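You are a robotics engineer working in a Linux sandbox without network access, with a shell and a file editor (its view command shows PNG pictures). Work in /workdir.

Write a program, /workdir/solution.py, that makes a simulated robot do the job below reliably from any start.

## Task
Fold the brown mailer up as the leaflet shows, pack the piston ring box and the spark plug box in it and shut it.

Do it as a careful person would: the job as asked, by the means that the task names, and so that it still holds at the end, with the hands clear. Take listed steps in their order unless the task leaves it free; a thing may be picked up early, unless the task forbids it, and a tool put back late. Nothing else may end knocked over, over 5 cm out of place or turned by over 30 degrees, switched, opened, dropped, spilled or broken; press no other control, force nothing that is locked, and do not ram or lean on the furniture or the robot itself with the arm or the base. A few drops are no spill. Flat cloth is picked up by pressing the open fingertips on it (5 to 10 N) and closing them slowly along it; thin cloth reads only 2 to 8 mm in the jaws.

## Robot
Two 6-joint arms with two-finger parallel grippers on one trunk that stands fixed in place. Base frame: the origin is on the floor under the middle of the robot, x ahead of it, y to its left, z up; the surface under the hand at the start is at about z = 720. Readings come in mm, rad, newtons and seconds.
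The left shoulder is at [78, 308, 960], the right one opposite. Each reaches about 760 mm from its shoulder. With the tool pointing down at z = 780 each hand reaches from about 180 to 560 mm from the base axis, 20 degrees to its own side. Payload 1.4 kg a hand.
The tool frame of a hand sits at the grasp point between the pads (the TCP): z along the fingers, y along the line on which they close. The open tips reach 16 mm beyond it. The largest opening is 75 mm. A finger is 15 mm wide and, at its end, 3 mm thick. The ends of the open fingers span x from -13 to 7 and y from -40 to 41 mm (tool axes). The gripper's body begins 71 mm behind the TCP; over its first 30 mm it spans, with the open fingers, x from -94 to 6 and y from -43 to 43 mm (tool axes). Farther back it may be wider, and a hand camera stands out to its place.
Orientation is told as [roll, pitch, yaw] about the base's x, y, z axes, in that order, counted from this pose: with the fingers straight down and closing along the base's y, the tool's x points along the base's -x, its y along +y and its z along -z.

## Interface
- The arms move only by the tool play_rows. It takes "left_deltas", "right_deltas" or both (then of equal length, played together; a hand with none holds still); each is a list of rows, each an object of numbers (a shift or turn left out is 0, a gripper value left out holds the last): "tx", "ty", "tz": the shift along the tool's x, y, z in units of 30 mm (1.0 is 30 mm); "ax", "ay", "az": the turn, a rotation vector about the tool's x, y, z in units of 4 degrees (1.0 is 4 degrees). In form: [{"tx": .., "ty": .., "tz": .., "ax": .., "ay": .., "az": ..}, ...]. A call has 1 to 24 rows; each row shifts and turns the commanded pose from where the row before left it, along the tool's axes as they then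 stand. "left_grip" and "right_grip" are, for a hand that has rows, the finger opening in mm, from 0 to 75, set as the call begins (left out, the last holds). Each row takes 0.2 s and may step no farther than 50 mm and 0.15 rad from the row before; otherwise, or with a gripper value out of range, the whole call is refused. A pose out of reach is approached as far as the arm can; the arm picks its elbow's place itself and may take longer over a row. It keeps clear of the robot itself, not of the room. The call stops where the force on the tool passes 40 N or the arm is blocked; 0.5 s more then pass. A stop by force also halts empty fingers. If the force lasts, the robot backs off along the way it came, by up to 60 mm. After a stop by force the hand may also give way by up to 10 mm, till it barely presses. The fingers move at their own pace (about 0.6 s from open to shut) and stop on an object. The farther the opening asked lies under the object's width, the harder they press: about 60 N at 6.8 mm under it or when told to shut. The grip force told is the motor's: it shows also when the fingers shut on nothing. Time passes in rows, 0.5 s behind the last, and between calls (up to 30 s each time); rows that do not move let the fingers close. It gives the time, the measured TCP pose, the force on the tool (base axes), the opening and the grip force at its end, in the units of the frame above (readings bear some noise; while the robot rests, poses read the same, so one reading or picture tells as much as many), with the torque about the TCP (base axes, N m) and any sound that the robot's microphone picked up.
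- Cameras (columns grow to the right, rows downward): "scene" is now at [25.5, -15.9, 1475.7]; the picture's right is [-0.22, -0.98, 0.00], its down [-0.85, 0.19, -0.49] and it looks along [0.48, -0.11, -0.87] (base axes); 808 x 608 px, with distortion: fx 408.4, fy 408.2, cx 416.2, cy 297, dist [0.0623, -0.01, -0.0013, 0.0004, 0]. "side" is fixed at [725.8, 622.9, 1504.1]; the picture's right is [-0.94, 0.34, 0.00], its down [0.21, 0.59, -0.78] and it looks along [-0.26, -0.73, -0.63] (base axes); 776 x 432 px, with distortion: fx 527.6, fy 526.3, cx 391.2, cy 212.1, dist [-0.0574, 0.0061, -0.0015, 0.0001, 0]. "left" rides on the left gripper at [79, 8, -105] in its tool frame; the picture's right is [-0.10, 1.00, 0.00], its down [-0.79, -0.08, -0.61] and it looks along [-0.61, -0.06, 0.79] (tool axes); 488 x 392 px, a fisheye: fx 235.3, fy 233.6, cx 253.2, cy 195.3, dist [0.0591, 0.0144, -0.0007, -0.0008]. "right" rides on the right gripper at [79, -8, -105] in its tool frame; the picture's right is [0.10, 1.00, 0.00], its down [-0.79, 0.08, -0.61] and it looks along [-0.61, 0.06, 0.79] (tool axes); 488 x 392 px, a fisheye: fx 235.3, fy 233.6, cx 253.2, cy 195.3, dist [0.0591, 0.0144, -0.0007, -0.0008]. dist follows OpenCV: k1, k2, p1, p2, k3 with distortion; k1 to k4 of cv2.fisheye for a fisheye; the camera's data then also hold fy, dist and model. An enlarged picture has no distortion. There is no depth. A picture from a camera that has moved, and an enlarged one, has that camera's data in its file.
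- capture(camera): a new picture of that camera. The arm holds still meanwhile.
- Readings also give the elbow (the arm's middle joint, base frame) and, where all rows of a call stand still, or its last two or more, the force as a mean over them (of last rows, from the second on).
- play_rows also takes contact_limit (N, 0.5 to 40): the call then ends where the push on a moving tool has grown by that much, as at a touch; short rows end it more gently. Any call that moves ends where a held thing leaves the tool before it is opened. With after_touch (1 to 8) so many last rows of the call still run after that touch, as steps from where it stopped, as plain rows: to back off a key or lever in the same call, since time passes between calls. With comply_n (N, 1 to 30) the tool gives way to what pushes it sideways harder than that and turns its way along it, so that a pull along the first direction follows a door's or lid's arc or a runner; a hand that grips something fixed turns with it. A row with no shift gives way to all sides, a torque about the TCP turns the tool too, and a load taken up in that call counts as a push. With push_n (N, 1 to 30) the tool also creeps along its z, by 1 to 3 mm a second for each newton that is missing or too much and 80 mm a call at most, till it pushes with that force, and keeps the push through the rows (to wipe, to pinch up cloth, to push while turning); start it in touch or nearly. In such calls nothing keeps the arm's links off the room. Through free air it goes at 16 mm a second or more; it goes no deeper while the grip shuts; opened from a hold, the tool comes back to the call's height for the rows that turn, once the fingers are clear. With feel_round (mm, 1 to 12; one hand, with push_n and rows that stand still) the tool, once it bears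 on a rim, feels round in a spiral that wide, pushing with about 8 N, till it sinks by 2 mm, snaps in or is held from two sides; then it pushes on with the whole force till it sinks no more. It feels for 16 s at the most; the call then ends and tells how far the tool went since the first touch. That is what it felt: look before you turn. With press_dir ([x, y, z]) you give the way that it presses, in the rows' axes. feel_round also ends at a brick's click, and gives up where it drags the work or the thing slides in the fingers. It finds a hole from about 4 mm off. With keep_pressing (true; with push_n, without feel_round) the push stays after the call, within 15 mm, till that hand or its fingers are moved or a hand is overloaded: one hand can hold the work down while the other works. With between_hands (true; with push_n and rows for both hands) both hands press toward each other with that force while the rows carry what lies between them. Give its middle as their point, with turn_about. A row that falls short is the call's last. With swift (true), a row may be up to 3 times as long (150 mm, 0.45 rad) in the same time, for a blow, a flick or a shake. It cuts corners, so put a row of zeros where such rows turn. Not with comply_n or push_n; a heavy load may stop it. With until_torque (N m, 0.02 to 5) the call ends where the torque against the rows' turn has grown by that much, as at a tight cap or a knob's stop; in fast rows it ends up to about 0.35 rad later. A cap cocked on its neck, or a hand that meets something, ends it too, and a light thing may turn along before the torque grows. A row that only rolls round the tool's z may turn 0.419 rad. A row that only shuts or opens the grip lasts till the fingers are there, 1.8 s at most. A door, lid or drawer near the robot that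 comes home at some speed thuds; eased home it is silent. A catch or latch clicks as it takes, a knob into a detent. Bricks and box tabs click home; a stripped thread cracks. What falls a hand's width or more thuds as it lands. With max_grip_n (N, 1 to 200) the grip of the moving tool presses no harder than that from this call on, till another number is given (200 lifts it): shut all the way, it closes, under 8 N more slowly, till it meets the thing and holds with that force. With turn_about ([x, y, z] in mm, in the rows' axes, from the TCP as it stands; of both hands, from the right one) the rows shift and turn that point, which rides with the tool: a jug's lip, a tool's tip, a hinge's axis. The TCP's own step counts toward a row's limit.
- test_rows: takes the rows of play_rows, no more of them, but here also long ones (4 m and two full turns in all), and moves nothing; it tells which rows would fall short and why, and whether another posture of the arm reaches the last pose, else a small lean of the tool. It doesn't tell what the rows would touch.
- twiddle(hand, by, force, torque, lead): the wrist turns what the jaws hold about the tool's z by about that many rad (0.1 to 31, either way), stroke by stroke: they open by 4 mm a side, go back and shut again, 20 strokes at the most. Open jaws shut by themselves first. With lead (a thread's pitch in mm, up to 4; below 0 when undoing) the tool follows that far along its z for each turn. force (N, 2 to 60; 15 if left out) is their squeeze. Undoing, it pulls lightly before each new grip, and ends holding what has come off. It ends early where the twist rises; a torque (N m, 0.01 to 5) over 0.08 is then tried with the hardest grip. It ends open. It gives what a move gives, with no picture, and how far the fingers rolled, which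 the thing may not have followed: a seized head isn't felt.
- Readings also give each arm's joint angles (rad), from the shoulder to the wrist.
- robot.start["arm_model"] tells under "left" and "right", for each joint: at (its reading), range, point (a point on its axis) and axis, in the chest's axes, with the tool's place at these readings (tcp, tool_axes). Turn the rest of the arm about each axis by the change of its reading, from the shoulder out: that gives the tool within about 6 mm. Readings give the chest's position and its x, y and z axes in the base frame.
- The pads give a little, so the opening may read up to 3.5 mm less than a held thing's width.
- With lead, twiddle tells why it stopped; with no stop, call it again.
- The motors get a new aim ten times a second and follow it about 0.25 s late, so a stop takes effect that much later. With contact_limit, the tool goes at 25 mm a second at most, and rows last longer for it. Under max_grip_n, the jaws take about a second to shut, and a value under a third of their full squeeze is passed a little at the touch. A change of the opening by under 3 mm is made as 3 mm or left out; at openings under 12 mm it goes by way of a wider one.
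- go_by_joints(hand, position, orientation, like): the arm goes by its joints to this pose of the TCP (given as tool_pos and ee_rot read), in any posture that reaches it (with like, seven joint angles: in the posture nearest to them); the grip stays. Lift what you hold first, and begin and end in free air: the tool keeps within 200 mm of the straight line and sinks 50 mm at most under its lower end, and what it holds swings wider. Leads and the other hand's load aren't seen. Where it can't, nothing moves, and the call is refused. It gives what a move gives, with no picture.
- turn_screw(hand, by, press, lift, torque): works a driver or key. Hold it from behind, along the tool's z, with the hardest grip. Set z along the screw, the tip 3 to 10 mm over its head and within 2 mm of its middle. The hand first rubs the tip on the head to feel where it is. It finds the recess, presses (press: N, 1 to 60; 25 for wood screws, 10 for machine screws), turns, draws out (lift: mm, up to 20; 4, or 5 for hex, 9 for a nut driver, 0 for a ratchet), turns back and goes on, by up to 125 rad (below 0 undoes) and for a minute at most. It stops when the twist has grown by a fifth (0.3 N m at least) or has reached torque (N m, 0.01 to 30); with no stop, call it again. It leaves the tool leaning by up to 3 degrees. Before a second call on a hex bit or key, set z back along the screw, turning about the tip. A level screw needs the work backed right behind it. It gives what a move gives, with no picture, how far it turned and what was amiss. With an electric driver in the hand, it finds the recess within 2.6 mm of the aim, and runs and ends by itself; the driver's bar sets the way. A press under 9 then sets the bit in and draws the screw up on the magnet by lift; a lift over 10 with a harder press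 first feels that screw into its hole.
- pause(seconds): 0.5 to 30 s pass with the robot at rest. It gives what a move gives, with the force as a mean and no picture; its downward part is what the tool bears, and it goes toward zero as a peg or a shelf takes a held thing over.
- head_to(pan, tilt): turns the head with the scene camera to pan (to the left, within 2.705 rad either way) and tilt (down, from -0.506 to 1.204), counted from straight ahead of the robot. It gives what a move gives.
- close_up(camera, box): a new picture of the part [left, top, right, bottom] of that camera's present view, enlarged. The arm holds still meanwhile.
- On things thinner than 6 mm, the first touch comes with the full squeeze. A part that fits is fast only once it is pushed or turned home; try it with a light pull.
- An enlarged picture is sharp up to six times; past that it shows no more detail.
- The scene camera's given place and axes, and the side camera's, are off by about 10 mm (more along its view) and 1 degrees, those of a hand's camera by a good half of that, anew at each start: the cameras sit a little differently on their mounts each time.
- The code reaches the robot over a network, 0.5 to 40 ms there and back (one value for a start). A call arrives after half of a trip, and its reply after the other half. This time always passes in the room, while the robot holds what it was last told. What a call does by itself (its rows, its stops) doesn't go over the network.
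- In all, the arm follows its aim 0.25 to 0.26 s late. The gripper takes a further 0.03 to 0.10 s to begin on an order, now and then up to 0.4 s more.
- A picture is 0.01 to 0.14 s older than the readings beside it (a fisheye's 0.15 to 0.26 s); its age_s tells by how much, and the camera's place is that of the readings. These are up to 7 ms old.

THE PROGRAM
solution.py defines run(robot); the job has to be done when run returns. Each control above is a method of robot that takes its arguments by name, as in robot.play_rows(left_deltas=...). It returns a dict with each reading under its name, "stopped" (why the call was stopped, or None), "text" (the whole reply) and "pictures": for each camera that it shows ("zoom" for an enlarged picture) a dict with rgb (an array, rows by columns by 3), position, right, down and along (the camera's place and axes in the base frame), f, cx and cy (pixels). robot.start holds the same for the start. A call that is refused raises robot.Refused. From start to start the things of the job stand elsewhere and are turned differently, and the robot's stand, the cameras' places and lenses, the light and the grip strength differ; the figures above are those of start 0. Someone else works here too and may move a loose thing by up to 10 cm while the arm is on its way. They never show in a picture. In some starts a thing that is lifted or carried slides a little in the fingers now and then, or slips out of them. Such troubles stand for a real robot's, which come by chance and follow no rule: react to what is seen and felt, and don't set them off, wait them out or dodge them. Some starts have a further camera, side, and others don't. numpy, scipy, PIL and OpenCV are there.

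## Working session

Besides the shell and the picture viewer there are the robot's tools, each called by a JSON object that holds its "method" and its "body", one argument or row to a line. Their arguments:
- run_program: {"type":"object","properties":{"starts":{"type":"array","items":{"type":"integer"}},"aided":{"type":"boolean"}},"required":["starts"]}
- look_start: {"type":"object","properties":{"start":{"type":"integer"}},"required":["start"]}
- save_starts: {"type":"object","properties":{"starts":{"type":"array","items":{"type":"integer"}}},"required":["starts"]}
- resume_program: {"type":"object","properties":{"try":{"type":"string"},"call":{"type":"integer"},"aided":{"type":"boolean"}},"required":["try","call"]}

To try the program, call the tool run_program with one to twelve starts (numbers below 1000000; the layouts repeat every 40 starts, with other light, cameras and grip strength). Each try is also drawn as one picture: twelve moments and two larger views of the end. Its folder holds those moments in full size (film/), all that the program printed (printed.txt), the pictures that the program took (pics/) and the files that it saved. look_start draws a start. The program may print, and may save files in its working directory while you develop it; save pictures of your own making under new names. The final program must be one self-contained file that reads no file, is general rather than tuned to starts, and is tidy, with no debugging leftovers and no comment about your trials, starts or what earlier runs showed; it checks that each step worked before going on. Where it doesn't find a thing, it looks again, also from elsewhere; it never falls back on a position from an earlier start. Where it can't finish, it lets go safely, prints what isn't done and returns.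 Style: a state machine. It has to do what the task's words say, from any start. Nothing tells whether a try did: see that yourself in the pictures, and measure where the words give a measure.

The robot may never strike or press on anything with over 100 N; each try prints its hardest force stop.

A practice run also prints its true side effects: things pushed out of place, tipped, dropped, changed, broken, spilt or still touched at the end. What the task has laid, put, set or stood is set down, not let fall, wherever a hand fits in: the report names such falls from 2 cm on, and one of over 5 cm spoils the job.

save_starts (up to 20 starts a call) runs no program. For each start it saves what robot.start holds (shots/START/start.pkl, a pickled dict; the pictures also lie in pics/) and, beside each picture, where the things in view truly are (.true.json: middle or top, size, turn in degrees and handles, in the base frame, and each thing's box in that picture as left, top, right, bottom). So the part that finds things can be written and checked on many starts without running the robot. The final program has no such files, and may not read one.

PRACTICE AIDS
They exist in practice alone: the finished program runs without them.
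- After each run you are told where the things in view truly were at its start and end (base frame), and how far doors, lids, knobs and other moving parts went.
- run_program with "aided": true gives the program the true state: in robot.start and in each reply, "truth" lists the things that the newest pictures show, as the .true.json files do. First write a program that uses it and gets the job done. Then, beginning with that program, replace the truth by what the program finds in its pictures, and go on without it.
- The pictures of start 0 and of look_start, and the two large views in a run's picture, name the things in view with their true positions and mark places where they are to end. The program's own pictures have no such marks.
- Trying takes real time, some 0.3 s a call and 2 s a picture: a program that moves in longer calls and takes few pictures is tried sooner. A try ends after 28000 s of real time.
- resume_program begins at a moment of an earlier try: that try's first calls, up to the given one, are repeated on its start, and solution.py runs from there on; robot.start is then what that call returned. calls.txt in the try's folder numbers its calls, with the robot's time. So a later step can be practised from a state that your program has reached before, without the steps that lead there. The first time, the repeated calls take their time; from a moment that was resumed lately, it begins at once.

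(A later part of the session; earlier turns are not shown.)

```bash
cd /workdir; cat src/p5_job.py
```

```text
# ------------------------------------------------------------------ the job

STAGES = ("back_wall", "front_wall", "left_ears", "right_ears", "right_side", "left_side", "pack",
          "tuck_flap", "first_wing", "second_wing", "shut")
PATIENCE = 5            # setbacks that a stage may have
WORK_YAW = -90
HOVER = 42
TO_FRONT, TO_BACK = 270, 90
DRAG_POINTS = [(0, 0), (0, 158), (0, 232)] + [(side * x, y) for side in (LEFT, RIGHT) for x, y in
                                              ((180, 0), (115, 0), (102, -77), (102, 77), (97, 163))]
RAISED = {"back wall": 18, "front wall": 25}        # from these angles on the fingers get behind a wall
SETTING_TIME = 12
PACKING_TILT = 38
HELD_FRONT = 87.5
FOLD_DEPTH, FOLD_SLANT = 36, 24
FLAP_END, FORK_GAP, ROLL_GAP = 207.8, 40, 52


@dataclass
class Stroke:
    """How the left hand pushes a panel round; the right hand does it mirrored.

    A row gives the hinge's angle, the moment it takes (N mm), the point of the blank that is touched,
    and the hand's lean there. `give` is how far the hinge itself yields along Y, in mm for each newton;
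    `gain` is by which share the push grows for each mm that the hand lags.
    """
    rows: tuple
    face: int = 1
    give: float = 0.0
    gain: float = 0.0

    def spot(self, side, hinge, angles, effort=0.0, off=0.0):
        keys, *columns = np.transpose(self.rows)
        moment, x, y, toward, tilt, camera = (np.interp(angles[hinge], keys, column) for column in columns)
        point = vec(-side * x, y, 0)
        lever = np.linalg.norm(np.cross(point - PANELS[hinge].pivot, PANELS[hinge].axis))
        axes = lean(toward, tilt, camera) if side == LEFT else lean(180 - toward, tilt, 180 - camera)
        spot = against(angles, point[:2], axes, effort * moment / lever, off, self.face)
        return replace(spot, point=spot.point + self.give * spot.force * Y)


BACK_WALL = Stroke(((20, 120, -52, 222, 35, 55, 305), (60, 120, -52, 222, 25, 62, 295), (100, 150, -52, 222, 17, 64, 287),
                    (122, 150, -52, 170, 10, 52, 280), (131, 150, -45, 100, 0, 32, 272), (140, 375, -45, 98, 0, 22, 270)))
LID_BACK = Stroke(((62, 0, -20, 232, 65, 50, 245),), face=-1)
FRONT_WALL = Stroke(((40, 160, 20, -78, 52, 31, 199), (85, 160, 20, -94, 34, 43, 217), (120, 160, 20, -94, 31, 39, 234),
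                     (152, 160, 20, -94, 48, 33, 238)))
FRONT_EAR = Stroke(((0, 36, -118, -78, 0, 32, 290), (75, 36, -118, -78, 25, 27, 270), (152, 36, -118, -78, 20, 20, 270)))
BACK_EAR = Stroke(((-20, 36, -118, 78, 0, 62, 232), (20, 36, -118, 78, 9, 60, 242), (75, 36, -118, 78, 44, 55, 243),
                   (152, 36, -118, 78, 82, 36, 271)))
FLAT_EAR = Stroke(((0, 30, -118, -68, 200, 8, 270),), face=-1)
TUCK_FLAP = Stroke(((0, 400, -15, 254, 4, 60, 267), (25, 270, -15, 254, 5, 52, 268), (45, 170, -15, 253, 5, 45, 269),
                    (90, 120, -15, 249, 22, 32, 249), (122, 110, -15, 248, 40, 30, 244)), give=1.5, gain=0.04)
LID_WING = Stroke(((0, 60, -116, 163, 0, 51, 221), (50, 60, -116, 163, 21, 49, 227), (100, 60, -116, 163, 44, 55, 171),
                   (153, 60, -116, 163, 84, 62, 143)))
LAST_WING = Stroke(((0, 60, -116, 163, 10, 55, 215), (50, 60, -116, 163, 25, 49, 212), (100, 60, -116, 163, 40, 52, 167),
                    (153, 60, -116, 163, 58, 63, 137)), give=3)


def across_side(side, inward, backward):
    """Fingers that close across a side wall, their tips tilted toward the middle and toward the lid."""
    return about(X, backward) @ lean(outward(-side), inward, TO_FRONT)


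def side_angles(side, outer, top, inner):
    return {sided(side, "outer wall"): outer, sided(side, "wall top"): top, sided(side, "inner wall"): inner}


def outward(side):
    """The bearing of one side in the mailer's frame."""
    return 0 if side == RIGHT else 180


def shovel_spot(side, angle):
    """The shut fingers under a side flap, whose end lies on them."""
    tilt, backward, force = (np.interp(angle, (20, 45, 70, 92), values) for values in
                             ((43, 40, 30, 14), (21, 20, 20, 24), (0.3, 1, 1.2, 1.2)))
    axes = across_side(side, tilt, backward)
    place, panel = on_panel(sided(side, "inner wall"), side_angles(side, angle, 0, 0), side * FLAP_END, -24)
    return Spot(place, axes, force * panel[:, 2], pad(axes, 14, -side * X) - 22 * Z)


def roll_spot(side, top):
    """The inner finger of the open hand behind the inner wall, to push it over the ears."""
    axes = across_side(side, np.interp(top, (0, 45, 90), (14, 8, 0)), 24)
    spot = against(side_angles(side, 91, top, 0), (side * 189, -18), axes, np.interp(top, (0, 25), (1.2, 2.8)))
    return replace(spot, tip=pad(axes, ROLL_GAP, -side * X))


def hold_spot(side, angles):
    """The hand astride the front wall, which it keeps a little short of upright to let the inner wall pass.

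    Once the tuck flap is folded forward the hand leans more, to stay under it.
    """
    x, z, slant = (46, 34, 36) if angles["tuck flap"] < 30 else (38, 44, 50)
    return Spot(vec(side * x, -51.8, z), about(X, 90 - HELD_FRONT) @ lean(outward(-side), slant, outward(side)))


def astride_spot(side, x, z, down=0.0):
    return Spot(vec(side * x, np.interp(z, (10, 34), (-13, -18)), z), across_side(side, 0, 24), -down * Z)


def lid_hold_spot(side, x=66, z=86, slant=64):
    """The hand astride a flat wing, its tips on the lid and the rest of it clear of the tuck flap."""
    return Spot(vec(side * x, 51.5, z), lean(outward(-side), slant, outward(side)))


def fold_spot(side, lid, tuck, gap, down=0.0, closing=0.0):
    """The open hand over the fold between lid and tuck flap, its front finger on the flap."""
    place, _ = on_panel("tuck flap", {"back wall": 90, "lid": lid, "tuck flap": tuck}, 0, 207 + FOLD_DEPTH, -CARD / 2)
    axes = about(X, max(0, lid + tuck / 2 - 90)) @ lean(outward(-side), FOLD_SLANT, outward(side))
    return Spot(place + 1.5 * Z, axes, down * axes[:, 2] - closing * about(X, lid)[:, 1], pad(axes, gap, -Y))


def lid_spot(side, lid, tilt, gap, closing):
    """The same hand with its back finger on the lid."""
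    place, panel = on_panel("lid", {"back wall": 90, "lid": lid}, 0, 207 - FOLD_DEPTH, -CARD / 2)
    axes = about(X, tilt) @ lean(outward(-side), FOLD_SLANT, outward(side))
    return Spot(place + 1.5 * Z, axes, closing * panel[:, 2], pad(axes, gap, Y))


def pad(axes, gap, toward):
    """The end of the pad of that finger which lies toward a direction."""
    return TIP + Y * np.sign(axes[:, 1] @ toward) * gap / 2


def between(first, last, share):
    return Mailer(first.centre + (last.centre - first.centre) * share,
                  first.yaw + wrapped(last.yaw - first.yaw) * share)


class Job(Watcher):
    """The state machine: each state is a method that gives the name of the next."""

    def __init__(self, robot):
        super().__init__(robot)
        self.parcels = [Parcel("piston ring box", vec(66, 55, 16), True, -19),
                        Parcel("spark plug box", vec(85, 24, 20), False, 34)]
        self.state, self.stage = "find", STAGES[0]
        self.target = None
        self.setbacks = Counter()

    def run(self):
        while self.state != "done":
            try:
                self.state = self.step()
            except (Setback, self.robot.Refused) as reason:
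                print(f"Setback in {self.state}: {reason}")
                self.setbacks[self.stage] += 1
                if self.setbacks[self.stage] > PATIENCE:
                    return self.give_up()
                self.state = "recover"
        print("The mailer is folded, packed and shut.")

    def step(self):
        if self.state in STAGES:
            self.stage = self.state
            if not self.in_place():
                raise Setback("the mailer has wandered off")
        return getattr(self, self.state)()

    def let_go(self):
        """Sets down what is carried and draws both hands out of the work, the one that holds the mailer last."""
        arms = sorted(self.arms.values(), key=lambda arm: arm is self.arms.get(self.pinning))
        self.pinning = None
        for parcel in self.parcels:
            if parcel.held:
                self.put_back(parcel)
        for arm in arms:
            arm.start_over()
            if arm.goal.point[2] < BENCH + 180:
                self.set_grip(arm, min(75, arm.gap + 20))
                way = Z if arm.goal.axes[2, 2] < -0.75 else -arm.goal.axes[:, 2]
                spots = [arm.goal.shifted(by * way) for by in (20, 40, 60, 75)]
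                self.move(arm, [arm.goal, *takewhile(lambda spot: arm.margin(spot) > 0, spots)])
        for arm in arms:
            self.rest(arm)
            self.go_by_joints(arm, rest_spot(arm.name))

    def recover(self):
        self.let_go()
        if self.target is None:
            return "find"
        if not self.track_mailer():
            self.find_mailer()
        self.look_at_parcels()
        return "park"

    def give_up(self):
        print("Not done:", ", ".join(STAGES[STAGES.index(self.stage):]).replace("_", " "))
        try:
            self.let_go()
        except (Setback, self.robot.Refused) as reason:
            print(f"The hands are not clear: {reason}")

    # -------------------------------------------------------------- making room

    def find(self):
        self.survey()
        places = [Mailer(vec(x, y, BENCH), WORK_YAW) for x in range(400, 470, 5) for y in range(-130, 45, 5)]
        places = [place for place in places if self.depth(place.to_base(FLOOR_CORNERS)).min() > 5]
        if not places:
            raise Setback("there is no room on the bench")
        self.target = min(places, key=lambda place: np.hypot(3 * (place.centre[0] - 400), place.centre[1] - 10)
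                          + 3 * max(0, self.depth(place.centre) - 168))
        return "park"

    def grasp_spot(self, parcel, camera, tilt):
        """The hand across a box, its tips tilted away from the camera's side."""
        point = parcel.centre + (4 + 6 * np.sin(np.radians(tilt)) - parcel.size[2] / 2) * Z - heading(camera) * tilt / 6
        return Spot(point, lean(camera + 180, tilt, camera))

    def room_over(self, arm, spot):
        return min(self.room_at(arm, where, 75) for where in (spot, spot.shifted(HOVER * Z)))

    def can_stand(self, arm, spot, gap, parcel):
        """Whether a hand gets to a spot by a box without touching the other box or the mailer."""
        if self.room_at(arm, spot, gap) <= 0:
            return False
        balls = arm_balls(arm.name, arm.joints_for(spot), gap)
        return (all(other.gap_to(balls) > 0 for other in self.parcels if other.name != parcel.name)
                and min(self.mailer.gaps_to(balls).values()) > -2 * CARD)

    def grasps(self, parcel, tilts, quarters=(0, 2)):
        """The ways to take a box, as (arm, camera bearing, tilt), the best first; odd quarters take it by its ends."""
        found = []
        for arm, quarter, tilt in product(self.arms.values(), quarters, tilts):
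            spot = self.grasp_spot(parcel, parcel.yaw + 90 * quarter, tilt)
            room = self.room_over(arm, spot)
            if room > 0 and parcel.size[1 - quarter % 2] < 70 and self.can_stand(arm, spot, 75, parcel):
                found.append((room - abs(tilt - 20) / 200 - quarter % 2 * 0.3, arm, parcel.yaw + 90 * quarter, tilt))
        return [way[1:] for way in sorted(found, key=lambda way: -way[0])]

    def lies_free(self, parcel, spare):
        """Whether a box is well on the bench and clear of the other one and of the mailer."""
        ball = parcel.ball()
        return (30 + spare < self.depth(parcel.centre) < 360 - spare
                and all(other.gap_to(ball) > 2 * spare for other in self.parcels if other.name != parcel.name)
                and min(self.mailer.gaps_to(ball).values()) > spare)

    def out_of_the_way(self, parcel, spare):
        """Whether a box leaves room for the mailer on its way to its place, and for the hands there."""
        (x, y, _), ball = self.target.from_base(parcel.centre), parcel.ball()
        return (max(y - 170, abs(x) - 295) > ball[0, 3] + spare
                and all(min(between(self.mailer, self.target, share).gaps_to(ball).values()) > 4 + spare
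                        for share in np.linspace(0, 1, 5)))

    def take_parcel(self, parcel, arm, camera, tilt):
        self.travel(arm, self.grasp_spot(parcel, camera, tilt).shifted(HOVER * Z), grip=75)
        yaw = parcel.yaw
        self.sight_parcel(arm, parcel)
        spot = self.grasp_spot(parcel, camera + wrapped(parcel.yaw - yaw, 180), tilt)
        for height in (20, 0):
            self.move(arm, [spot.shifted(height * Z)])
            self.settle(arm, 2)
        self.set_grip(arm, 0, squeeze=14)
        self.tell(arm, "gripped")
        if abs(arm.gap - parcel.extent(spot.axes[:, 1])) > 8:
            raise Setback(f"the {parcel.name} is not in the fingers")
        parcel.held = arm, spot, arm.gap

    def is_held(self, parcel):
        arm, _, gap = parcel.held
        return abs(arm.gap - gap) < 4

    def set_down(self, parcel, spot, opening):
        """Lowers a held box till it bears, takes the load off the hand and opens that."""
        arm, taken, _ = parcel.held
        self.move(arm, [replace(spot, force=-2 * Z)], pace=3)
        self.tell(arm, "down")
        if not self.is_held(parcel):
            raise Setback(f"the {parcel.name} has left the fingers")
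        self.move(arm, [arm.spot()])
        self.set_grip(arm, opening)
        parcel.held, parcel.centre = None, parcel.lying_at(*spot.tcp[:2]).centre
        parcel.yaw += bearing(spot.axes[:, 1]) - bearing(taken.axes[:, 1])

    def carry(self, parcel, place, lift=HOVER):
        arm = parcel.held[0]
        self.move(arm, [arm.goal.shifted(lift * Z)], pace=20)
        self.travel(arm, place.shifted(HOVER * Z))
        self.move(arm, [place.shifted(6 * Z)])
        self.set_down(parcel, place, 75)
        self.move(arm, [place.shifted(HOVER * Z)])
        self.rest(arm)

    def put_back(self, parcel):
        """Returns a box that is still in the fingers to where it was taken from."""
        arm, spot, _ = parcel.held
        arm.start_over()
        if self.is_held(parcel):
            near = np.linalg.norm((arm.goal.point - spot.point)[:2]) < 30
            self.carry(parcel, spot, max(0, BENCH + (20 if near else 110) - arm.goal.point[2]))
        parcel.held = None

    def shove_spot(self, parcel, shove, arm, tilt, camera):
        """The shut fingers, stretched out, just behind that face of a box from which it is shoved."""
        away, way = bearing(parcel.centre - arm_base(arm.name)), unit(shove)
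        face = parcel.centre - way * parcel.extent(way) / 2 + (10 - parcel.size[2] / 2) * Z
        spots = [Spot(face - behind * way, lean(away, tilt, away + 180 + camera)) for behind in range(8, 40, 2)]
        return next((spot for spot in spots if parcel.gap_to(arm_balls(arm.name, arm.joints_for(spot), 0)) > 3), spots[-1])

    def shove_nearer(self, parcel):
< truncated lines 303-598 >
...wall", LEFT if self.mailer.centre[1] > -70 else RIGHT)
        self.pin_flap(RIGHT)
        self.expect({sided(side, "back ear"): -5 for side in (LEFT, RIGHT)})
        self.crease(LEFT, "back wall", BACK_WALL, 85)
        self.push(LEFT, "back wall", LID_BACK, 62, 70, 0)
        return "front_wall"

    def front_wall(self):
        if self.mailer.angles["front wall"] < RAISED["front wall"]:
            self.raise_wall("front wall", LEFT)
        self.pin_flap(RIGHT)
        if self.mailer.angles["front wall"] < 77 and self.mailer.angles["left front ear"] > 8:
            self.push(LEFT, "left front ear", FLAT_EAR, -6, 0, 1)
        self.crease(LEFT, "front wall", FRONT_WALL, 77)
        return "left_ears"

    def ears(self, side):
        self.pin_flap(-side)
        self.crease(side, sided(side, "front ear"), FRONT_EAR, 78)
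        self.crease(side, sided(side, "back ear"), BACK_EAR, 78)

    def left_ears(self):
        self.ears(LEFT)
        return "right_ears"

    def right_ears(self):
        self.ears(RIGHT)
        return "right_side"

    def square_up(self, side):
        """Short of upright, the back wall's ears stand too high for the side walls to close over them."""
        for aim in (90, 92, 94):
            if self.mailer.angles["back wall"] < 87:
                self.push(side, "back wall", BACK_WALL, aim, 88, 0)

    def pinch(self, side, spot, down):
        """Shuts a hand on the card at a spot, and presses the mailer on the bench with it."""
        arm = self.arms[side]
        self.sight(arm)
        self.work(arm, [spot])
        self.settle(arm, 1.5)
        if np.linalg.norm(arm.miss()) > 8:
            raise Setback(f"the {arm.name} hand is held up")
        self.set_grip(arm, 0, squeeze=40)
        if arm.gap < 1:
            raise Setback(f"the {arm.name} hand has shut on nothing")
        self.pinning = side
        self.move(arm, [replace(arm.spot(), force=-down * Z)])
        self.tell(arm, "hold")

    def hold(self, side):
        """One hand takes the mailer by its front wall, however that leans, and sets the wall upright."""
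        arm, foot = self.arms[side], vec(0, -HALF_DEPTH, CARD / 2)
        self.unpin()
        self.make_way(self.other(arm))
        slant = about(X, HELD_FRONT - self.mailer.angles["front wall"])
        leaning = hold_spot(side, self.mailer.angles).turned(foot, slant)
        self.travel(arm, self.mailer.placed(leaning.shifted(55 * slant[:, 2])), grip=36)
        self.pinch(side, leaning, 12)
        self.move(arm, [arm.goal.turned(self.mailer.to_base(foot), self.mailer.axes @ slant.T @ self.mailer.axes.T)], pace=5)
        self.expect({"front wall": HELD_FRONT}, 4)
        self.look()

    def tip_up(self, level, angles):
        """The holding hand turns the mailer about the edge of its own side."""
        edge, axis = self.mailer.to_base(self.pinning * HALF_WIDTH * X), self.mailer.axes @ Y * self.pinning
        self.move(self.arms[self.pinning], [level.shifted(0 * Z).turned(edge, about(axis, angle)) for angle in angles])

    def get_under(self, side, tilt):
        """The holding hand tips the mailer up till the other gets under a side flap; says whether the flap lies on it."""
        arm, holder, flap = self.arms[side], self.arms[-side], sided(side, "inner wall")
        under, level = shovel_spot(side, 20).shifted(0 * Z), holder.goal
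        self.travel(arm, self.mailer.placed(under.shifted(34 * side * X + 20 * Z)), grip=0)
        self.sight(arm)
        self.work(arm, [under.shifted(34 * side * X)])
        self.tip_up(level, steps(0, tilt, 3))
        self.work(arm, [under])
        self.tip_up(level, steps(tilt, 0, 4)[1:])
        self.move(holder, [level])
        self.expect(side_angles(side, 13, 7, 6), 5)
        self.look()
        return on_panel(flap, self.mailer.angles, side * FLAP_END, 0)[0][2] > 20

    def raise_side(self, side):
        arm, first = self.arms[side], max(20, self.mailer.angles[sided(side, "outer wall")] - 15)
        if first > 20:
            self.travel(arm, self.mailer.placed(shovel_spot(side, first).shifted(25 * side * X)), grip=0)
            self.sight(arm)
        elif not any(self.get_under(side, tilt) for tilt in (13, 18, 23)):
            raise Setback(f"the {arm.name} flap does not come up")
        self.expect(side_angles(side, 55, 10, 10), 18)
        self.work(arm, [shovel_spot(side, angle) for angle in steps(first, 92, 6)], pace=12)
        self.tell(arm, "raised")
        self.call("pause", seconds=SETTING_TIME)

    def roll_side(self, side):
        """The open hand rolls the inner wall over the ears."""
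        arm = self.arms[side]
        self.work(arm, [roll_spot(side, angle) for angle in steps(0, 90, 8)], grip=ROLL_GAP)
        self.settle(arm, 2)
        self.expect(side_angles(side, 85, 75, 75), 12)

    def straddle(self, side):
        """It goes down astride of the rolled wall and gathers it in between the fingers."""
        arm = self.arms[side]
        self.work(arm, [astride_spot(side, 65, 52, 3), astride_spot(side, 63, 34, 3)], pace=6)
        self.tell(arm, "astride")
        self.set_grip(arm, 42)
        self.work(arm, [astride_spot(side, 70, 32)])
        self.set_grip(arm, 31)
        self.work(arm, [astride_spot(side, 73, 30), astride_spot(side, 76, 12)], pace=6)
        self.settle(arm, 2)
        self.peek("low")

    def seat_tab(self, side):
        """A squeeze slides the tab over the floor to its slot; a light grip then draws it down till it clicks."""
        arm, clicks = self.arms[side], self.clicks
        for grip, down in ((3, 10), (7, 16), (12, 20), (3, 14), (18, 22)):
            self.set_grip(arm, 0, squeeze=58)
            self.work(arm, [astride_spot(side, 81, 13)], pace=5)
            self.set_grip(arm, 0, squeeze=grip)
            self.work(arm, [astride_spot(side, 81, 11, down)], pace=4)
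            self.tell(arm, "pressed")
            self.work(arm, [astride_spot(side, 81, 10)])
            if self.clicks > clicks:
                break
            self.set_grip(arm, 24)
            self.work(arm, [astride_spot(side, 77, 13)])
            self.settle(arm, 2)
        else:
            raise Setback("the tab does not click")
        self.set_grip(arm, 28)
        self.work(arm, [astride_spot(side, 82, 34), astride_spot(side, 82, 80)])
        self.expect(side_angles(side, 90, 81, 98), 1)

    def fold_side(self, side):
        self.hold(-side)
        self.square_up(side)
        if self.mailer.angles[sided(side, "inner wall")] < 45:
            self.raise_side(side)
            self.roll_side(side)
        else:
            self.travel(self.arms[side], self.mailer.placed(astride_spot(side, 72, 90)), grip=ROLL_GAP)
            self.sight(self.arms[side])
            self.work(self.arms[side], [astride_spot(side, 72, 52)])
        self.straddle(side)
        self.seat_tab(side)
        self.unpin()
        for arm in self.arms.values():
            self.make_way(arm)
        self.look()

    def right_side(self):
        self.fold_side(RIGHT)
        return "left_side"

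    def left_side(self):
        self.fold_side(LEFT)
        return "pack"

    # -------------------------------------------------------------- packing

    def slid_in_hand(self, parcel, expected):
        """How much farther toward the lid a held box is than expected, beyond the room that it has between the walls."""
        arm, room = parcel.held[0], HALF_DEPTH - 7 - parcel.size[0] / 2
        carried = replace(parcel, centre=self.mailer.to_base(expected) - arm.miss(), yaw=self.mailer.yaw + 90)
        before, view = arm.spot().point, self.sight(arm, carried.balls())
        carried.centre += arm.spot().point - before
        view.balls = self.hiding(arm)
        found, score = fit_parcel(view, view.camera(self.belief.state), carried, 16, 10)
        slid = (found.centre - carried.centre) @ self.mailer.axes[:, 1] * (score > GOOD_PARCEL)
        self.note("in hand", round(score, 2), (found.centre - carried.centre) @ self.mailer.axes, found.yaw - carried.yaw)
        return np.clip(slid - np.clip(slid, -room, room), -8, 8)

    def put_in(self, parcel):
        """Carries a held box in over a side wall and sets it down toward the back, clear of the tuck flap's way."""
        arm, berth, over = parcel.held[0], vec(parcel.berth, 0.5, CARD + parcel.size[2] / 2), vec(0, -8, 76)
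        spot = self.grasp_spot(replace(parcel, centre=berth), TO_FRONT, PACKING_TILT)
        above = spot.shifted(over)
        self.move(arm, [arm.goal.shifted(90 * Z)], pace=20)
        self.travel(arm, self.mailer.placed(above.shifted(vec(-SIDES[arm.name] * 215 - parcel.berth, 0, 15))))
        self.work(arm, [above], pace=25)
        self.settle(arm, 2.5)
        spot = spot.shifted(-self.slid_in_hand(parcel, berth + over) * Y)
        self.work(arm, [spot.shifted(66 * Z)])
        self.settle(arm, 1.5)
        self.work(arm, [spot.shifted(6 * Z)], pace=8)
        self.tell(arm, "inside")
        if arm.miss()[2] < -25:
            raise Setback(f"the {parcel.name} has caught on a wall")
        self.work(arm, [spot.shifted(vec(0, 8, 4))])
        self.settle(arm, 1.5)
        self.set_down(parcel, self.mailer.placed(spot.shifted(11 * Y)), parcel.size[1] + 11)
        self.work(arm, [spot.shifted(vec(0, 11, 30)), above])
        self.peek("packed")

    def push_back(self, parcel):
        """Slides a packed box on toward the back wall."""
        spot = self.grasp_spot(replace(parcel, centre=self.mailer.from_base(parcel.centre)), TO_FRONT, PACKING_TILT)
        above, opening = spot.shifted(76 * Z), parcel.size[1] + 11
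        arm = max(self.arms.values(), key=lambda arm: self.room_at(arm, self.mailer.placed(above), opening))
        self.travel(arm, self.mailer.placed(above), grip=opening)
        self.sight(arm)
        for height in (26, 3):
            self.work(arm, [spot.shifted(height * Z)], pace=8)
            self.settle(arm, 1.5)
        self.set_grip(arm, 0, squeeze=14)
        self.work(arm, [spot.shifted(vec(0, 16, 3))], pace=4)
        self.set_grip(arm, opening)
        self.work(arm, [spot.shifted(vec(0, 16, 30)), above])
        self.rest(arm)
        self.look()
        self.track_parcel(parcel)

    def pack(self):
        for arm in self.arms.values():
            self.rest(arm)
        self.look()
        self.look_at_parcels()
        parcel = next((parcel for parcel in self.parcels if not parcel.packed), None)
        if parcel is None:
            return "clear_front"
        grasps = self.grasps(parcel, [PACKING_TILT])
        if not grasps:
            raise Setback(f"the {parcel.name} cannot be taken where it lies")
        self.take_parcel(parcel, *grasps[0])
        self.put_in(parcel)
        return "pack"

    def clear_front(self):
        """The tuck flap needs a gap between the front wall and the boxes."""
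        for parcel in self.parcels:
            self.note("front gap", round(self.mailer.room_before(parcel), 1))
            if self.mailer.room_before(parcel) < 2 * CARD:
                self.push_back(parcel)
            if self.mailer.room_before(parcel) < CARD:
                raise Setback(f"the {parcel.name} leaves no room for the tuck flap")
        return "tuck_flap"

    # -------------------------------------------------------------- shutting

    def hold_lid(self, side):
        self.make_way(self.arms[-side])
        self.travel(self.arms[side], self.mailer.placed(lid_hold_spot(side, 138, 135, 50)), grip=40)
        self.pinch(side, lid_hold_spot(side), 14)

    def tuck_flap(self):
        self.hold_lid(RIGHT)
        self.crease(LEFT, "tuck flap", TUCK_FLAP, 66)
        return "first_wing"

    def first_wing(self):
        if not self.pinning:
            self.hold_lid(RIGHT)
        self.crease(LEFT, "left lid wing", LID_WING, 86)
        return "second_wing"

    def second_wing(self):
        self.hold(LEFT)
        self.crease(RIGHT, "right lid wing", LAST_WING, 78)
        self.unpin()
        for arm in self.arms.values():
            self.make_way(arm)
        self.look()
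        return "shut"

    def tuck_in(self, side):
        """The open hand takes the fold between lid and tuck flap, and swings it on till the flap is behind the front wall."""
        arm, lid, tuck = self.arms[side], self.mailer.angles["lid"], self.mailer.angles["tuck flap"]
        first = fold_spot(side, lid, tuck, 54)
        self.travel(arm, self.mailer.placed(first.shifted(25 * Z)), grip=54)
        self.sight(arm)
        self.work(arm, [first.shifted(6 * Z)])
        self.settle(arm, 1.5)
        self.work(arm, [fold_spot(side, lid, angle, 54, 3 * min(1, (angle - tuck) / 15)) for angle in steps(tuck, 105, 6)], pace=6)
        for least, tuck, gap, closing in ((10, 117, 43, 0.7), (25, 127, 33, 2)):
            self.work(arm, [fold_spot(side, max(lid, least), tuck, gap, 2.5, closing)], pace=6, grip=gap, squeeze=12)
        self.peek("vee")
        effort = self.drive(arm, lambda angle, effort: fold_spot(side, angle, 127, 33, 1.5, 2.5 * effort),
                            steps(max(lid, 25), 72, 5), 1, 0.07)
        self.peek("72")
        for tilt, gap in ((29, 40), (15, 49), (0, 60)):
            effort = self.drive(arm, lambda angle, effort: lid_spot(side, angle, tilt, gap, 3.5 * effort), [70], effort, 0.07, grip=gap)
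        self.work(arm, [lid_spot(side, angle, 0, 60, 4 * effort) for angle in steps(70, 90, 5)], pace=5)

    def shut(self):
        lid, tuck = self.mailer.angles["lid"], self.mailer.angles["tuck flap"]
        spots = [lambda side: fold_spot(side, lid, tuck, 54).shifted(25 * Z), lambda side: fold_spot(side, 72, 127, 33)]
        side = max(self.arms, key=lambda side: min(self.arms[side].margin(self.mailer.placed(spot(side))) for spot in spots))
        arm = self.arms[side]
        if lid < 74:
            self.tuck_in(side)
        else:
            self.travel(arm, self.mailer.placed(lid_spot(side, lid, 0, 60, 0).shifted(25 * Z)), grip=60)
            self.sight(arm)
            self.work(arm, [lid_spot(side, angle, 0, 60, 4) for angle in steps(lid, 90, 5)], pace=5)
        self.work(arm, [lid_spot(side, 90, 0, 60, 14)])
        self.call("pause", seconds=SETTING_TIME)
        self.work(arm, [lid_spot(side, 90, 0, 60, 0), lid_spot(side, 90, 0, 60, 0).shifted(50 * Z)], pace=8)
        self.expect({"lid": 88, "tuck flap": 90}, 3)
        self.travel(arm, self.mailer.placed(Spot(vec(side * 150, 0, 130), lean(outward(-side), 40, outward(side)))), grip=75)
        self.look()
        self.expect({"lid": 86}, 10)
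        self.sight(arm)
        self.note("shut", {k: round(self.mailer.angles[k], 1) for k in ("front wall", "back wall", "lid", "tuck flap")})
        if self.mailer.angles["back wall"] + self.mailer.angles["lid"] < 173:
            raise Setback("the lid does not stay shut")
        for arm in self.arms.values():
            self.rest(arm)
        self.peek("end")
        return "done"


def run(robot):
    Job(robot).run()
```

```bash
cd /workdir; sed -n 300,600p src/p5_job.py
```

```text
        return next((spot for spot in spots if parcel.gap_to(arm_balls(arm.name, arm.joints_for(spot), 0)) > 3), spots[-1])

    def shove_nearer(self, parcel):
        """Slides a box that no hand can take toward a shoulder."""
        def distance(shove):
            return min(np.linalg.norm(parcel.centre + shove - arm_base(name)) for name in SIDES)

        shoves = [length * heading(parcel.yaw + 90 * quarter) for length in (80, 55, 30) for quarter in range(4)]
        shoves = [shove for shove in shoves if self.lies_free(replace(parcel, centre=parcel.centre + shove), 0)]
        attitudes = ((30, 0), (40, 0), (48, 0), (58, 55), (58, -55), (62, 82), (62, -82))
        for shove, attitude, arm in product(sorted(shoves, key=distance), attitudes, self.arms.values()):
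            spot = self.shove_spot(parcel, shove, arm, *attitude)
            if all(self.can_stand(arm, spot.shifted(by), 0, parcel) for by in (0 * Z, HOVER * Z, 1.1 * shove)):
                self.travel(arm, spot.shifted(HOVER * Z), grip=0)
                self.sight_parcel(arm, parcel)
                spot = self.shove_spot(parcel, shove, arm, *attitude)
                for height in (18, 0):
                    self.move(arm, [spot.shifted(height * Z)])
                    self.settle(arm, 2)
                self.move(arm, [spot.shifted(1.1 * shove), spot.shifted(shove), spot.shifted(shove + HOVER * Z)], pace=7)
                parcel.centre = parcel.centre + shove
                return self.rest(arm)
        raise Setback(f"the {parcel.name} is out of reach")

    def put_aside(self, parcel):
        """Takes a box out of the way to where it can be taken for packing, else to where the left hand gets at it."""
        places = [parcel.lying_at(x, y) for x in range(400, 720, 15) for y in range(-150, 420, 15)]
        places.sort(key=lambda place: np.linalg.norm(place.centre - arm_base("left")))
        grasps = self.grasps(parcel, (10, 20, 30, 38, 45, 51), range(4))
        final = [place for place in places if 45 < self.depth(place.centre) < 345 and self.out_of_the_way(place, 14)]
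        for choice, takers in ((final, SIDES), (places, ["left"])):
            choice = list(islice((place for place in choice if self.lies_free(place, 16)), 60))
            for (arm, camera, tilt), place, swing in product(grasps, choice, (0, 35, -35, 70, -70)):
                toward = bearing(arm_base(arm.name) - place.centre) + swing
                spot, there = self.grasp_spot(place, toward, tilt), replace(place, yaw=parcel.yaw + toward - camera)
                if self.room_over(arm, spot) > 0 and all(
                        any(taker.name in takers for taker, *_ in self.grasps(replace(there, yaw=there.yaw + off), [PACKING_TILT]))
                        for off in (-12, 12)):
                    self.take_parcel(parcel, arm, camera, tilt)
                    return self.carry(parcel, spot)
        self.shove_nearer(parcel)

    def park(self):
        for _ in range(8):
            in_the_way = [parcel for parcel in self.parcels if not parcel.packed
                          and not (self.out_of_the_way(parcel, 0) and self.grasps(parcel, [PACKING_TILT]))]
            if not in_the_way:
                return "drag"
            self.put_aside(min(in_the_way, key=lambda parcel: np.linalg.norm(parcel.centre - arm_base("left"))))
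            self.look_at_parcels()
        raise Setback("the boxes are still in the way")

    def drag_spots(self, arm, point, swing, poses):
        """One fingertip on a point of the blank, for each of the blank's poses; the hand leans, to be soft."""
        spots = []
        for pose in poses:
            place = pose.to_base(vec(*point, CARD))
            away = bearing(place - arm_base(arm.name))
            spots.append(standing(place, lean(away + swing, 42, away + 180)))
        return spots

    def can_drag(self, point, poses):
        """Whether a fingertip on a point stays over the bench, and on flat card even if the blank follows only a third."""
        flat = [index for index, (axes, _) in enumerate(panel_frames(self.mailer.angles).values()) if axes[2, 2] > 0.99]
        places = np.array([pose.to_base(vec(*point, 0)) for pose in poses])
        slipped = between(poses[0], poses[-1], 1 / 3).from_base(places[-1] + 6 * np.array([X, -X, Y, -Y]))
        return np.isin(panel_at(np.vstack([vec(*point, 0), slipped])), flat).all() and self.depth(places).min() > 12

    def drag_holds(self, poses):
        """How well both arms can slide the blank through the poses, and for each its point and swing."""
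        points = [point for point in DRAG_POINTS if self.can_drag(point, poses)]
        choices = []
        for arm in self.arms.values():
            holds = []
            for point, swing in product(points, (-90, -45, 0, 45, 90)):
                spots = self.drag_spots(arm, point, swing, poses)
                balls = [arm_balls(arm.name, arm.joints_for(spot), 0) for spot in spots]
                room = min(self.room_at(arm, spot, 0) for spot in spots)
                holds.append((min(room, (min(self.mailer.gaps_to(balls[0]).values()) + 5) / 10), point, swing, balls))
            choices.append(sorted(holds, key=lambda hold: -hold[0])[:20])

        def merit(pair):
            left, right = pair
            apart = min(gap_between(*balls) for balls in zip(left[3], right[3]))
            spread = np.linalg.norm(np.subtract(left[1], right[1]))
            return min(left[0], right[0], (apart - 40) / 100, (spread - 150) / 500) + spread / 5000

        best = max(product(*choices), key=merit, default=None)
        return (merit(best), [hold[1:3] for hold in best]) if best else (-np.inf, None)

    def slide(self, paths):
        """Fingertips that press on the blank carry it along their paths, and rise from it."""
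        commands = {}
        for arm, spots in paths.items():
            pulls = [unit(new.point - old.point) * min(3.3, 1.1 * row + 1) for row, (old, new) in enumerate(zip(spots, spots[1:]))]
            commands[arm] = [arm.step_to(replace(spot, force=pull - 6 * Z)) for spot, pull in zip(spots, pulls + pulls[-1:])]
        self.play_together(commands)
        ends = {arm: arm.spot(arm.goal.tip).point * (1, 1, 0) + spots[-1].point * Z for arm, spots in paths.items()}
        self.play_together({arm: arm.follow([replace(arm.goal, point=end + up * Z, force=-down * Z)
                                             for up, down in ((0, 4), (8, 0), (30, 0))], 15) for arm, end in ends.items()})

    def way_to_target(self, share=1.0):
        return [between(self.mailer, self.target, part) for part in np.linspace(0, share, 21)]

    def slide_flat(self):
        """Slides the blank as far toward its place as is safe in one go; gives the pose that it should get to."""
        legs = []
        for share in (1, 0.7, 0.5, 0.35, 0.2):
            poses = self.way_to_target(share)
            legs.append((*self.drag_holds(poses[::5]), poses))
            if legs[-1][0] > 0:
                break
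        _, holds, poses = max(legs, key=lambda leg: leg[0])
        self.note("leg", [round(leg[0], 2) for leg in legs], holds)
        if holds is None:
            raise Setback("the mailer cannot be slid")
        paths = {arm: self.drag_spots(arm, *hold, poses) for arm, hold in zip(self.arms.values(), holds)}
        for arm, spots in paths.items():
            self.travel(arm, spots[0].shifted(HOVER * Z), grip=0)
            self.sight(arm)
        for arm, spots in paths.items():
            self.touch_down(arm, spots[0], 6)
        self.slide(paths)
        return poses[-1]

    def slide_by_wall(self):
        poses = self.way_to_target()
        paths = {side: [pose.placed(hold_spot(side, self.mailer.angles)) for pose in poses] for side in self.arms}
        side = max(paths, key=lambda side: min(self.room_at(self.arms[side], spot, 36) for spot in paths[side][::5]))
        self.hold(side)
        self.move(self.arms[side], paths[side])
        self.unpin()
        return poses[-1]

    def in_place(self, within=36, turned=10):
        """Whether the mailer lies where the work is planned; once its lid is coming down it stays where it is."""
        return self.mailer.angles["lid"] > 40 or (np.linalg.norm(self.target.centre - self.mailer.centre) < within
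                                                  and abs(wrapped(self.target.yaw - self.mailer.yaw)) < turned)

    def drag(self):
        """Slides the mailer to its place; one that is begun may stay a little off, unless its stage keeps failing."""
        lenient = self.mailer.angles["back wall"] > 8 and self.setbacks[self.stage] < 2
        for tries in range(10):
            if self.in_place(min(28, 12 + 2 * tries), min(7, 3 + tries / 2)) or lenient and self.in_place(30, 8):
                return self.stage
            pose = self.slide_flat() if self.mailer.angles["front wall"] < 70 else self.slide_by_wall()
            self.belief.expect(PLACE, (*pose.centre[:2], pose.yaw), (6, 6, 3))
            self.adopt()
            for arm in self.arms.values():
                self.rest(arm)
            self.find_mailer()
        raise Setback("the mailer does not get to its place")

    # -------------------------------------------------------------- strokes

    def pin(self, side, spot, gap, force=16):
        """Holds the mailer down with one hand."""
        arm = self.arms[side]
        self.unpin()
        self.make_way(self.other(arm))
        self.travel(arm, self.mailer.placed(spot.shifted(-25 * spot.axes[:, 2])), grip=gap)
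        self.sight(arm)
        self.touch_down(arm, self.mailer.placed(spot), force)
        self.tell(arm, "pin")
        self.pinning = side

    def make_way(self, arm):
        side = SIDES[arm.name]
        spot = self.mailer.placed(Spot(vec(-side * 215, -20, 150), lean(0, 0, 270 - side * 20)))
        self.travel(arm, spot if self.room_at(arm, spot, arm.gap) > 0 else rest_spot(arm.name))

    def unpin(self):
        if self.pinning:
            arm, self.pinning = self.arms[self.pinning], None
            if arm.goal.point[2] < BENCH + 15:
                self.move(arm, [arm.goal.shifted(0 * Z), arm.goal.shifted(15 * Z)])
            else:
                self.move(arm, [arm.goal.shifted(0 * Z)])
                self.set_grip(arm, 24)
                self.move(arm, [arm.goal.shifted(48 * Z if arm.goal.point[2] < BENCH + HEIGHT else -80 * arm.goal.axes[:, 2])])

    def catch_edge(self, arm, spot, out, push):
        """Lands the outer finger beside an edge of the flat card and presses its pad on that edge."""
        landing = spot.shifted(4.5 * out)
        self.travel(arm, self.mailer.placed(landing.shifted(30 * Z)), grip=FORK_GAP)
        self.sight(arm)
        self.work(arm, [landing.shifted(7 * Z)])
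        self.settle(arm)
        self.work(arm, [replace(landing, force=-4 * Z)], pace=2.5)
        self.work(arm, [replace(spot, force=-down * Z - push * out) for down in (4, 3, 2, 1)], pace=2)

    def lift_ear(self, side, ear, y, push):
        """Friction carries the ear's edge up with the pad that presses on it."""
        axes, point, out, path = lean(outward(-side), 10, TO_FRONT), (side * (EAR_HINGE + EAR_LENGTH), y), side * X, []
        tip = pad(axes, FORK_GAP, out)
        self.catch_edge(self.arms[side], Spot(vec(*point, 0), axes, tip=tip), out, push)
        for angle in steps(0, 42, 6):
            place, panel = on_panel(ear, {**self.mailer.angles, ear: angle}, *point)
            path.append(Spot(place - Z, axes, panel @ (0.8 * min(1, angle / 15) * Z - push * out), tip))
        self.work(self.arms[side], path, pace=5)
        self.work(self.arms[side], [path[-1].shifted(0 * Z), path[-1].shifted(18 * out)])
        self.expect({ear: 17})
        self.look()

    def drive(self, arm, path, angles, effort, gain, **options):
        """Follows path(angle, effort) and pushes the harder the more the hand lags; gives the effort that it took."""
        for piece in np.array_split(angles, max(1, len(angles) // 2 * (gain > 0))):
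            for _ in range(4):
                self.work(arm, [path(angle, effort) for angle in piece], pace=14, **options)
                lag, piece, options = gain * arm.miss() @ unit(arm.goal.force), piece[-1:], {}
                effort = np.clip(effort + lag, effort / 1.5, 2.2)
                if lag < 0.22:
                    break
        return effort

    def push(self, side, hinge, stroke, aim, goal, effort):
        """Pushes a panel on to `aim`, from where its hinge springs back to about `goal`."""
        def spot(angle, effort=0.0, off=0.0):
            return stroke.spot(side, hinge, {**self.mailer.angles, hinge: angle}, effort, off)

        arm, now = self.arms[side], self.mailer.angles[hinge]
        first = spot(now, off=10)
        self.travel(arm, self.mailer.placed(first.shifted(-35 * first.axes[:, 2])), grip=0)
        self.sight(arm)
        self.work(arm, [first])
        self.settle(arm, 2.5)
        effort = self.drive(arm, lambda angle, effort: spot(angle, effort * min(1, abs(angle - now) / 40)),
                            steps(now, aim, 6), effort, stroke.gain)
        self.tell(arm, "pushed")
        self.peek("pushed")
        if aim > goal + 20:
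            self.call("pause", seconds=SETTING_TIME)
        last = spot(goal, off=10)
        self.work(arm, [spot(angle, 0.4 * effort * (angle == aim)) for angle in steps(aim, goal, 8)]
                  + [last, last.shifted(-35 * last.axes[:, 2])], pace=16)
        self.expect({hinge: (2 * goal + now) / 3}, 8 + abs(goal - now) / 4)
        self.look()

    def crease(self, side, hinge, stroke, enough):
        """Folds a panel far over, so that it stays about square."""
        for effort in (1, 1.2):
            if self.mailer.angles[hinge] < enough:
                self.push(side, hinge, stroke, stroke.rows[-1][0], 88, effort)
        if self.mailer.angles[hinge] < enough - 12:
            raise Setback(f"the {hinge} springs back")

    # -------------------------------------------------------------- folding

    def ear_hold(self, wall, side, wall_angle, ear_angle, swivel):
        """The hand astride an ear, its fingers turned by `swivel` toward the wall's foot."""
        end = 1 if wall == "back wall" else -1
        ear = sided(side, wall.replace("wall", "ear"))
        place, axes = on_panel(ear, {wall: wall_angle, ear: ear_angle}, side * (EAR_HINGE + 26), end * 79)
        swivelled = axes @ about(Z, end * side * swivel)
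        return Spot(place, np.c_[-swivelled[:, 1], side * swivelled[:, 2], -side * swivelled[:, 0]])

    def raise_wall(self, wall, side):
        """An ear, lifted a little, is the handle by which a flat wall is bent up."""
        def hold(angle):
            return self.ear_hold(wall, side, angle, 33, np.interp(angle, [10, 45, 88], [0, 21, 38]))

        arm, end = self.arms[side], 1 if wall == "back wall" else -1
        ear = sided(side, wall.replace("wall", "ear"))
        self.pin(-side, standing(vec(0, 5 * end, CARD), lean(90 - 60 * side, 28, outward(-side))), 0, 20)
        for push in (3.6, 4.4, 3.0):
            if self.mailer.angles[ear] < 10:
                self.lift_ear(side, ear, end * 75, push)
        if self.mailer.angles[ear] < 10:
            raise Setback(f"the {ear} does not come up")
        now = max(0, self.mailer.angles[wall])
        gap, axes = 30, self.ear_hold(wall, side, 0, 30, 0).axes
        under = [Spot(vec(side * x, end * 79, z), axes, tip=pad(axes, gap, -Z)) for x, z in ((150, 22), (136, 4.5), (112, 4.5))]
        under = [spot.turned(PANELS[wall].pivot, about(end * X, now)) for spot in under]
        self.travel(arm, self.mailer.placed(under[0]), grip=gap)
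        self.sight(arm)
        self.work(arm, under[1:2])
        self.settle(arm)
        self.work(arm, under[2:] + [hold(now)], pace=6)
        self.set_grip(arm, 3.5)
        self.move(self.other(arm), [replace(self.other(arm).goal, force=-14 * Z)])
        self.belief.loosen([hinge_index(wall)], 15)
        self.work(arm, [hold(angle) for angle in steps(now, 90, 6)], pace=8)
        self.call("pause", seconds=5)
        self.work(arm, [hold(angle) for angle in steps(90, 46, 8)], pace=8)
        self.set_grip(arm, 20)
        self.work(arm, [hold(46).shifted(-45 * hold(46).axes[:, 2])])
        self.expect({wall: 36, ear: 20})
        self.look()
        if self.mailer.angles[wall] < RAISED[wall]:
            raise Setback(f"the {wall} has not come up")

    def pin_flap(self, side):
        if self.pinning != side or self.arms[side].gap < 60:
            x = next((x for x in (190, 170, 135) if self.depth(self.mailer.to_base(side * x * X)) > 12), 115)
            self.pin(side, standing(vec(side * x, 0, CARD), lean(outward(-side), 28, outward(side))), 66, 18)

    def back_wall(self):
        if self.mailer.angles["back wall"] < RAISED["back wall"]:
            self.raise_wall("back wall", LEFT if self.mailer.centre[1] > -70 else RIGHT)
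        self.pin_flap(RIGHT)
        self.expect({sided(side, "back ear"): -5 for side in (LEFT, RIGHT)})
```

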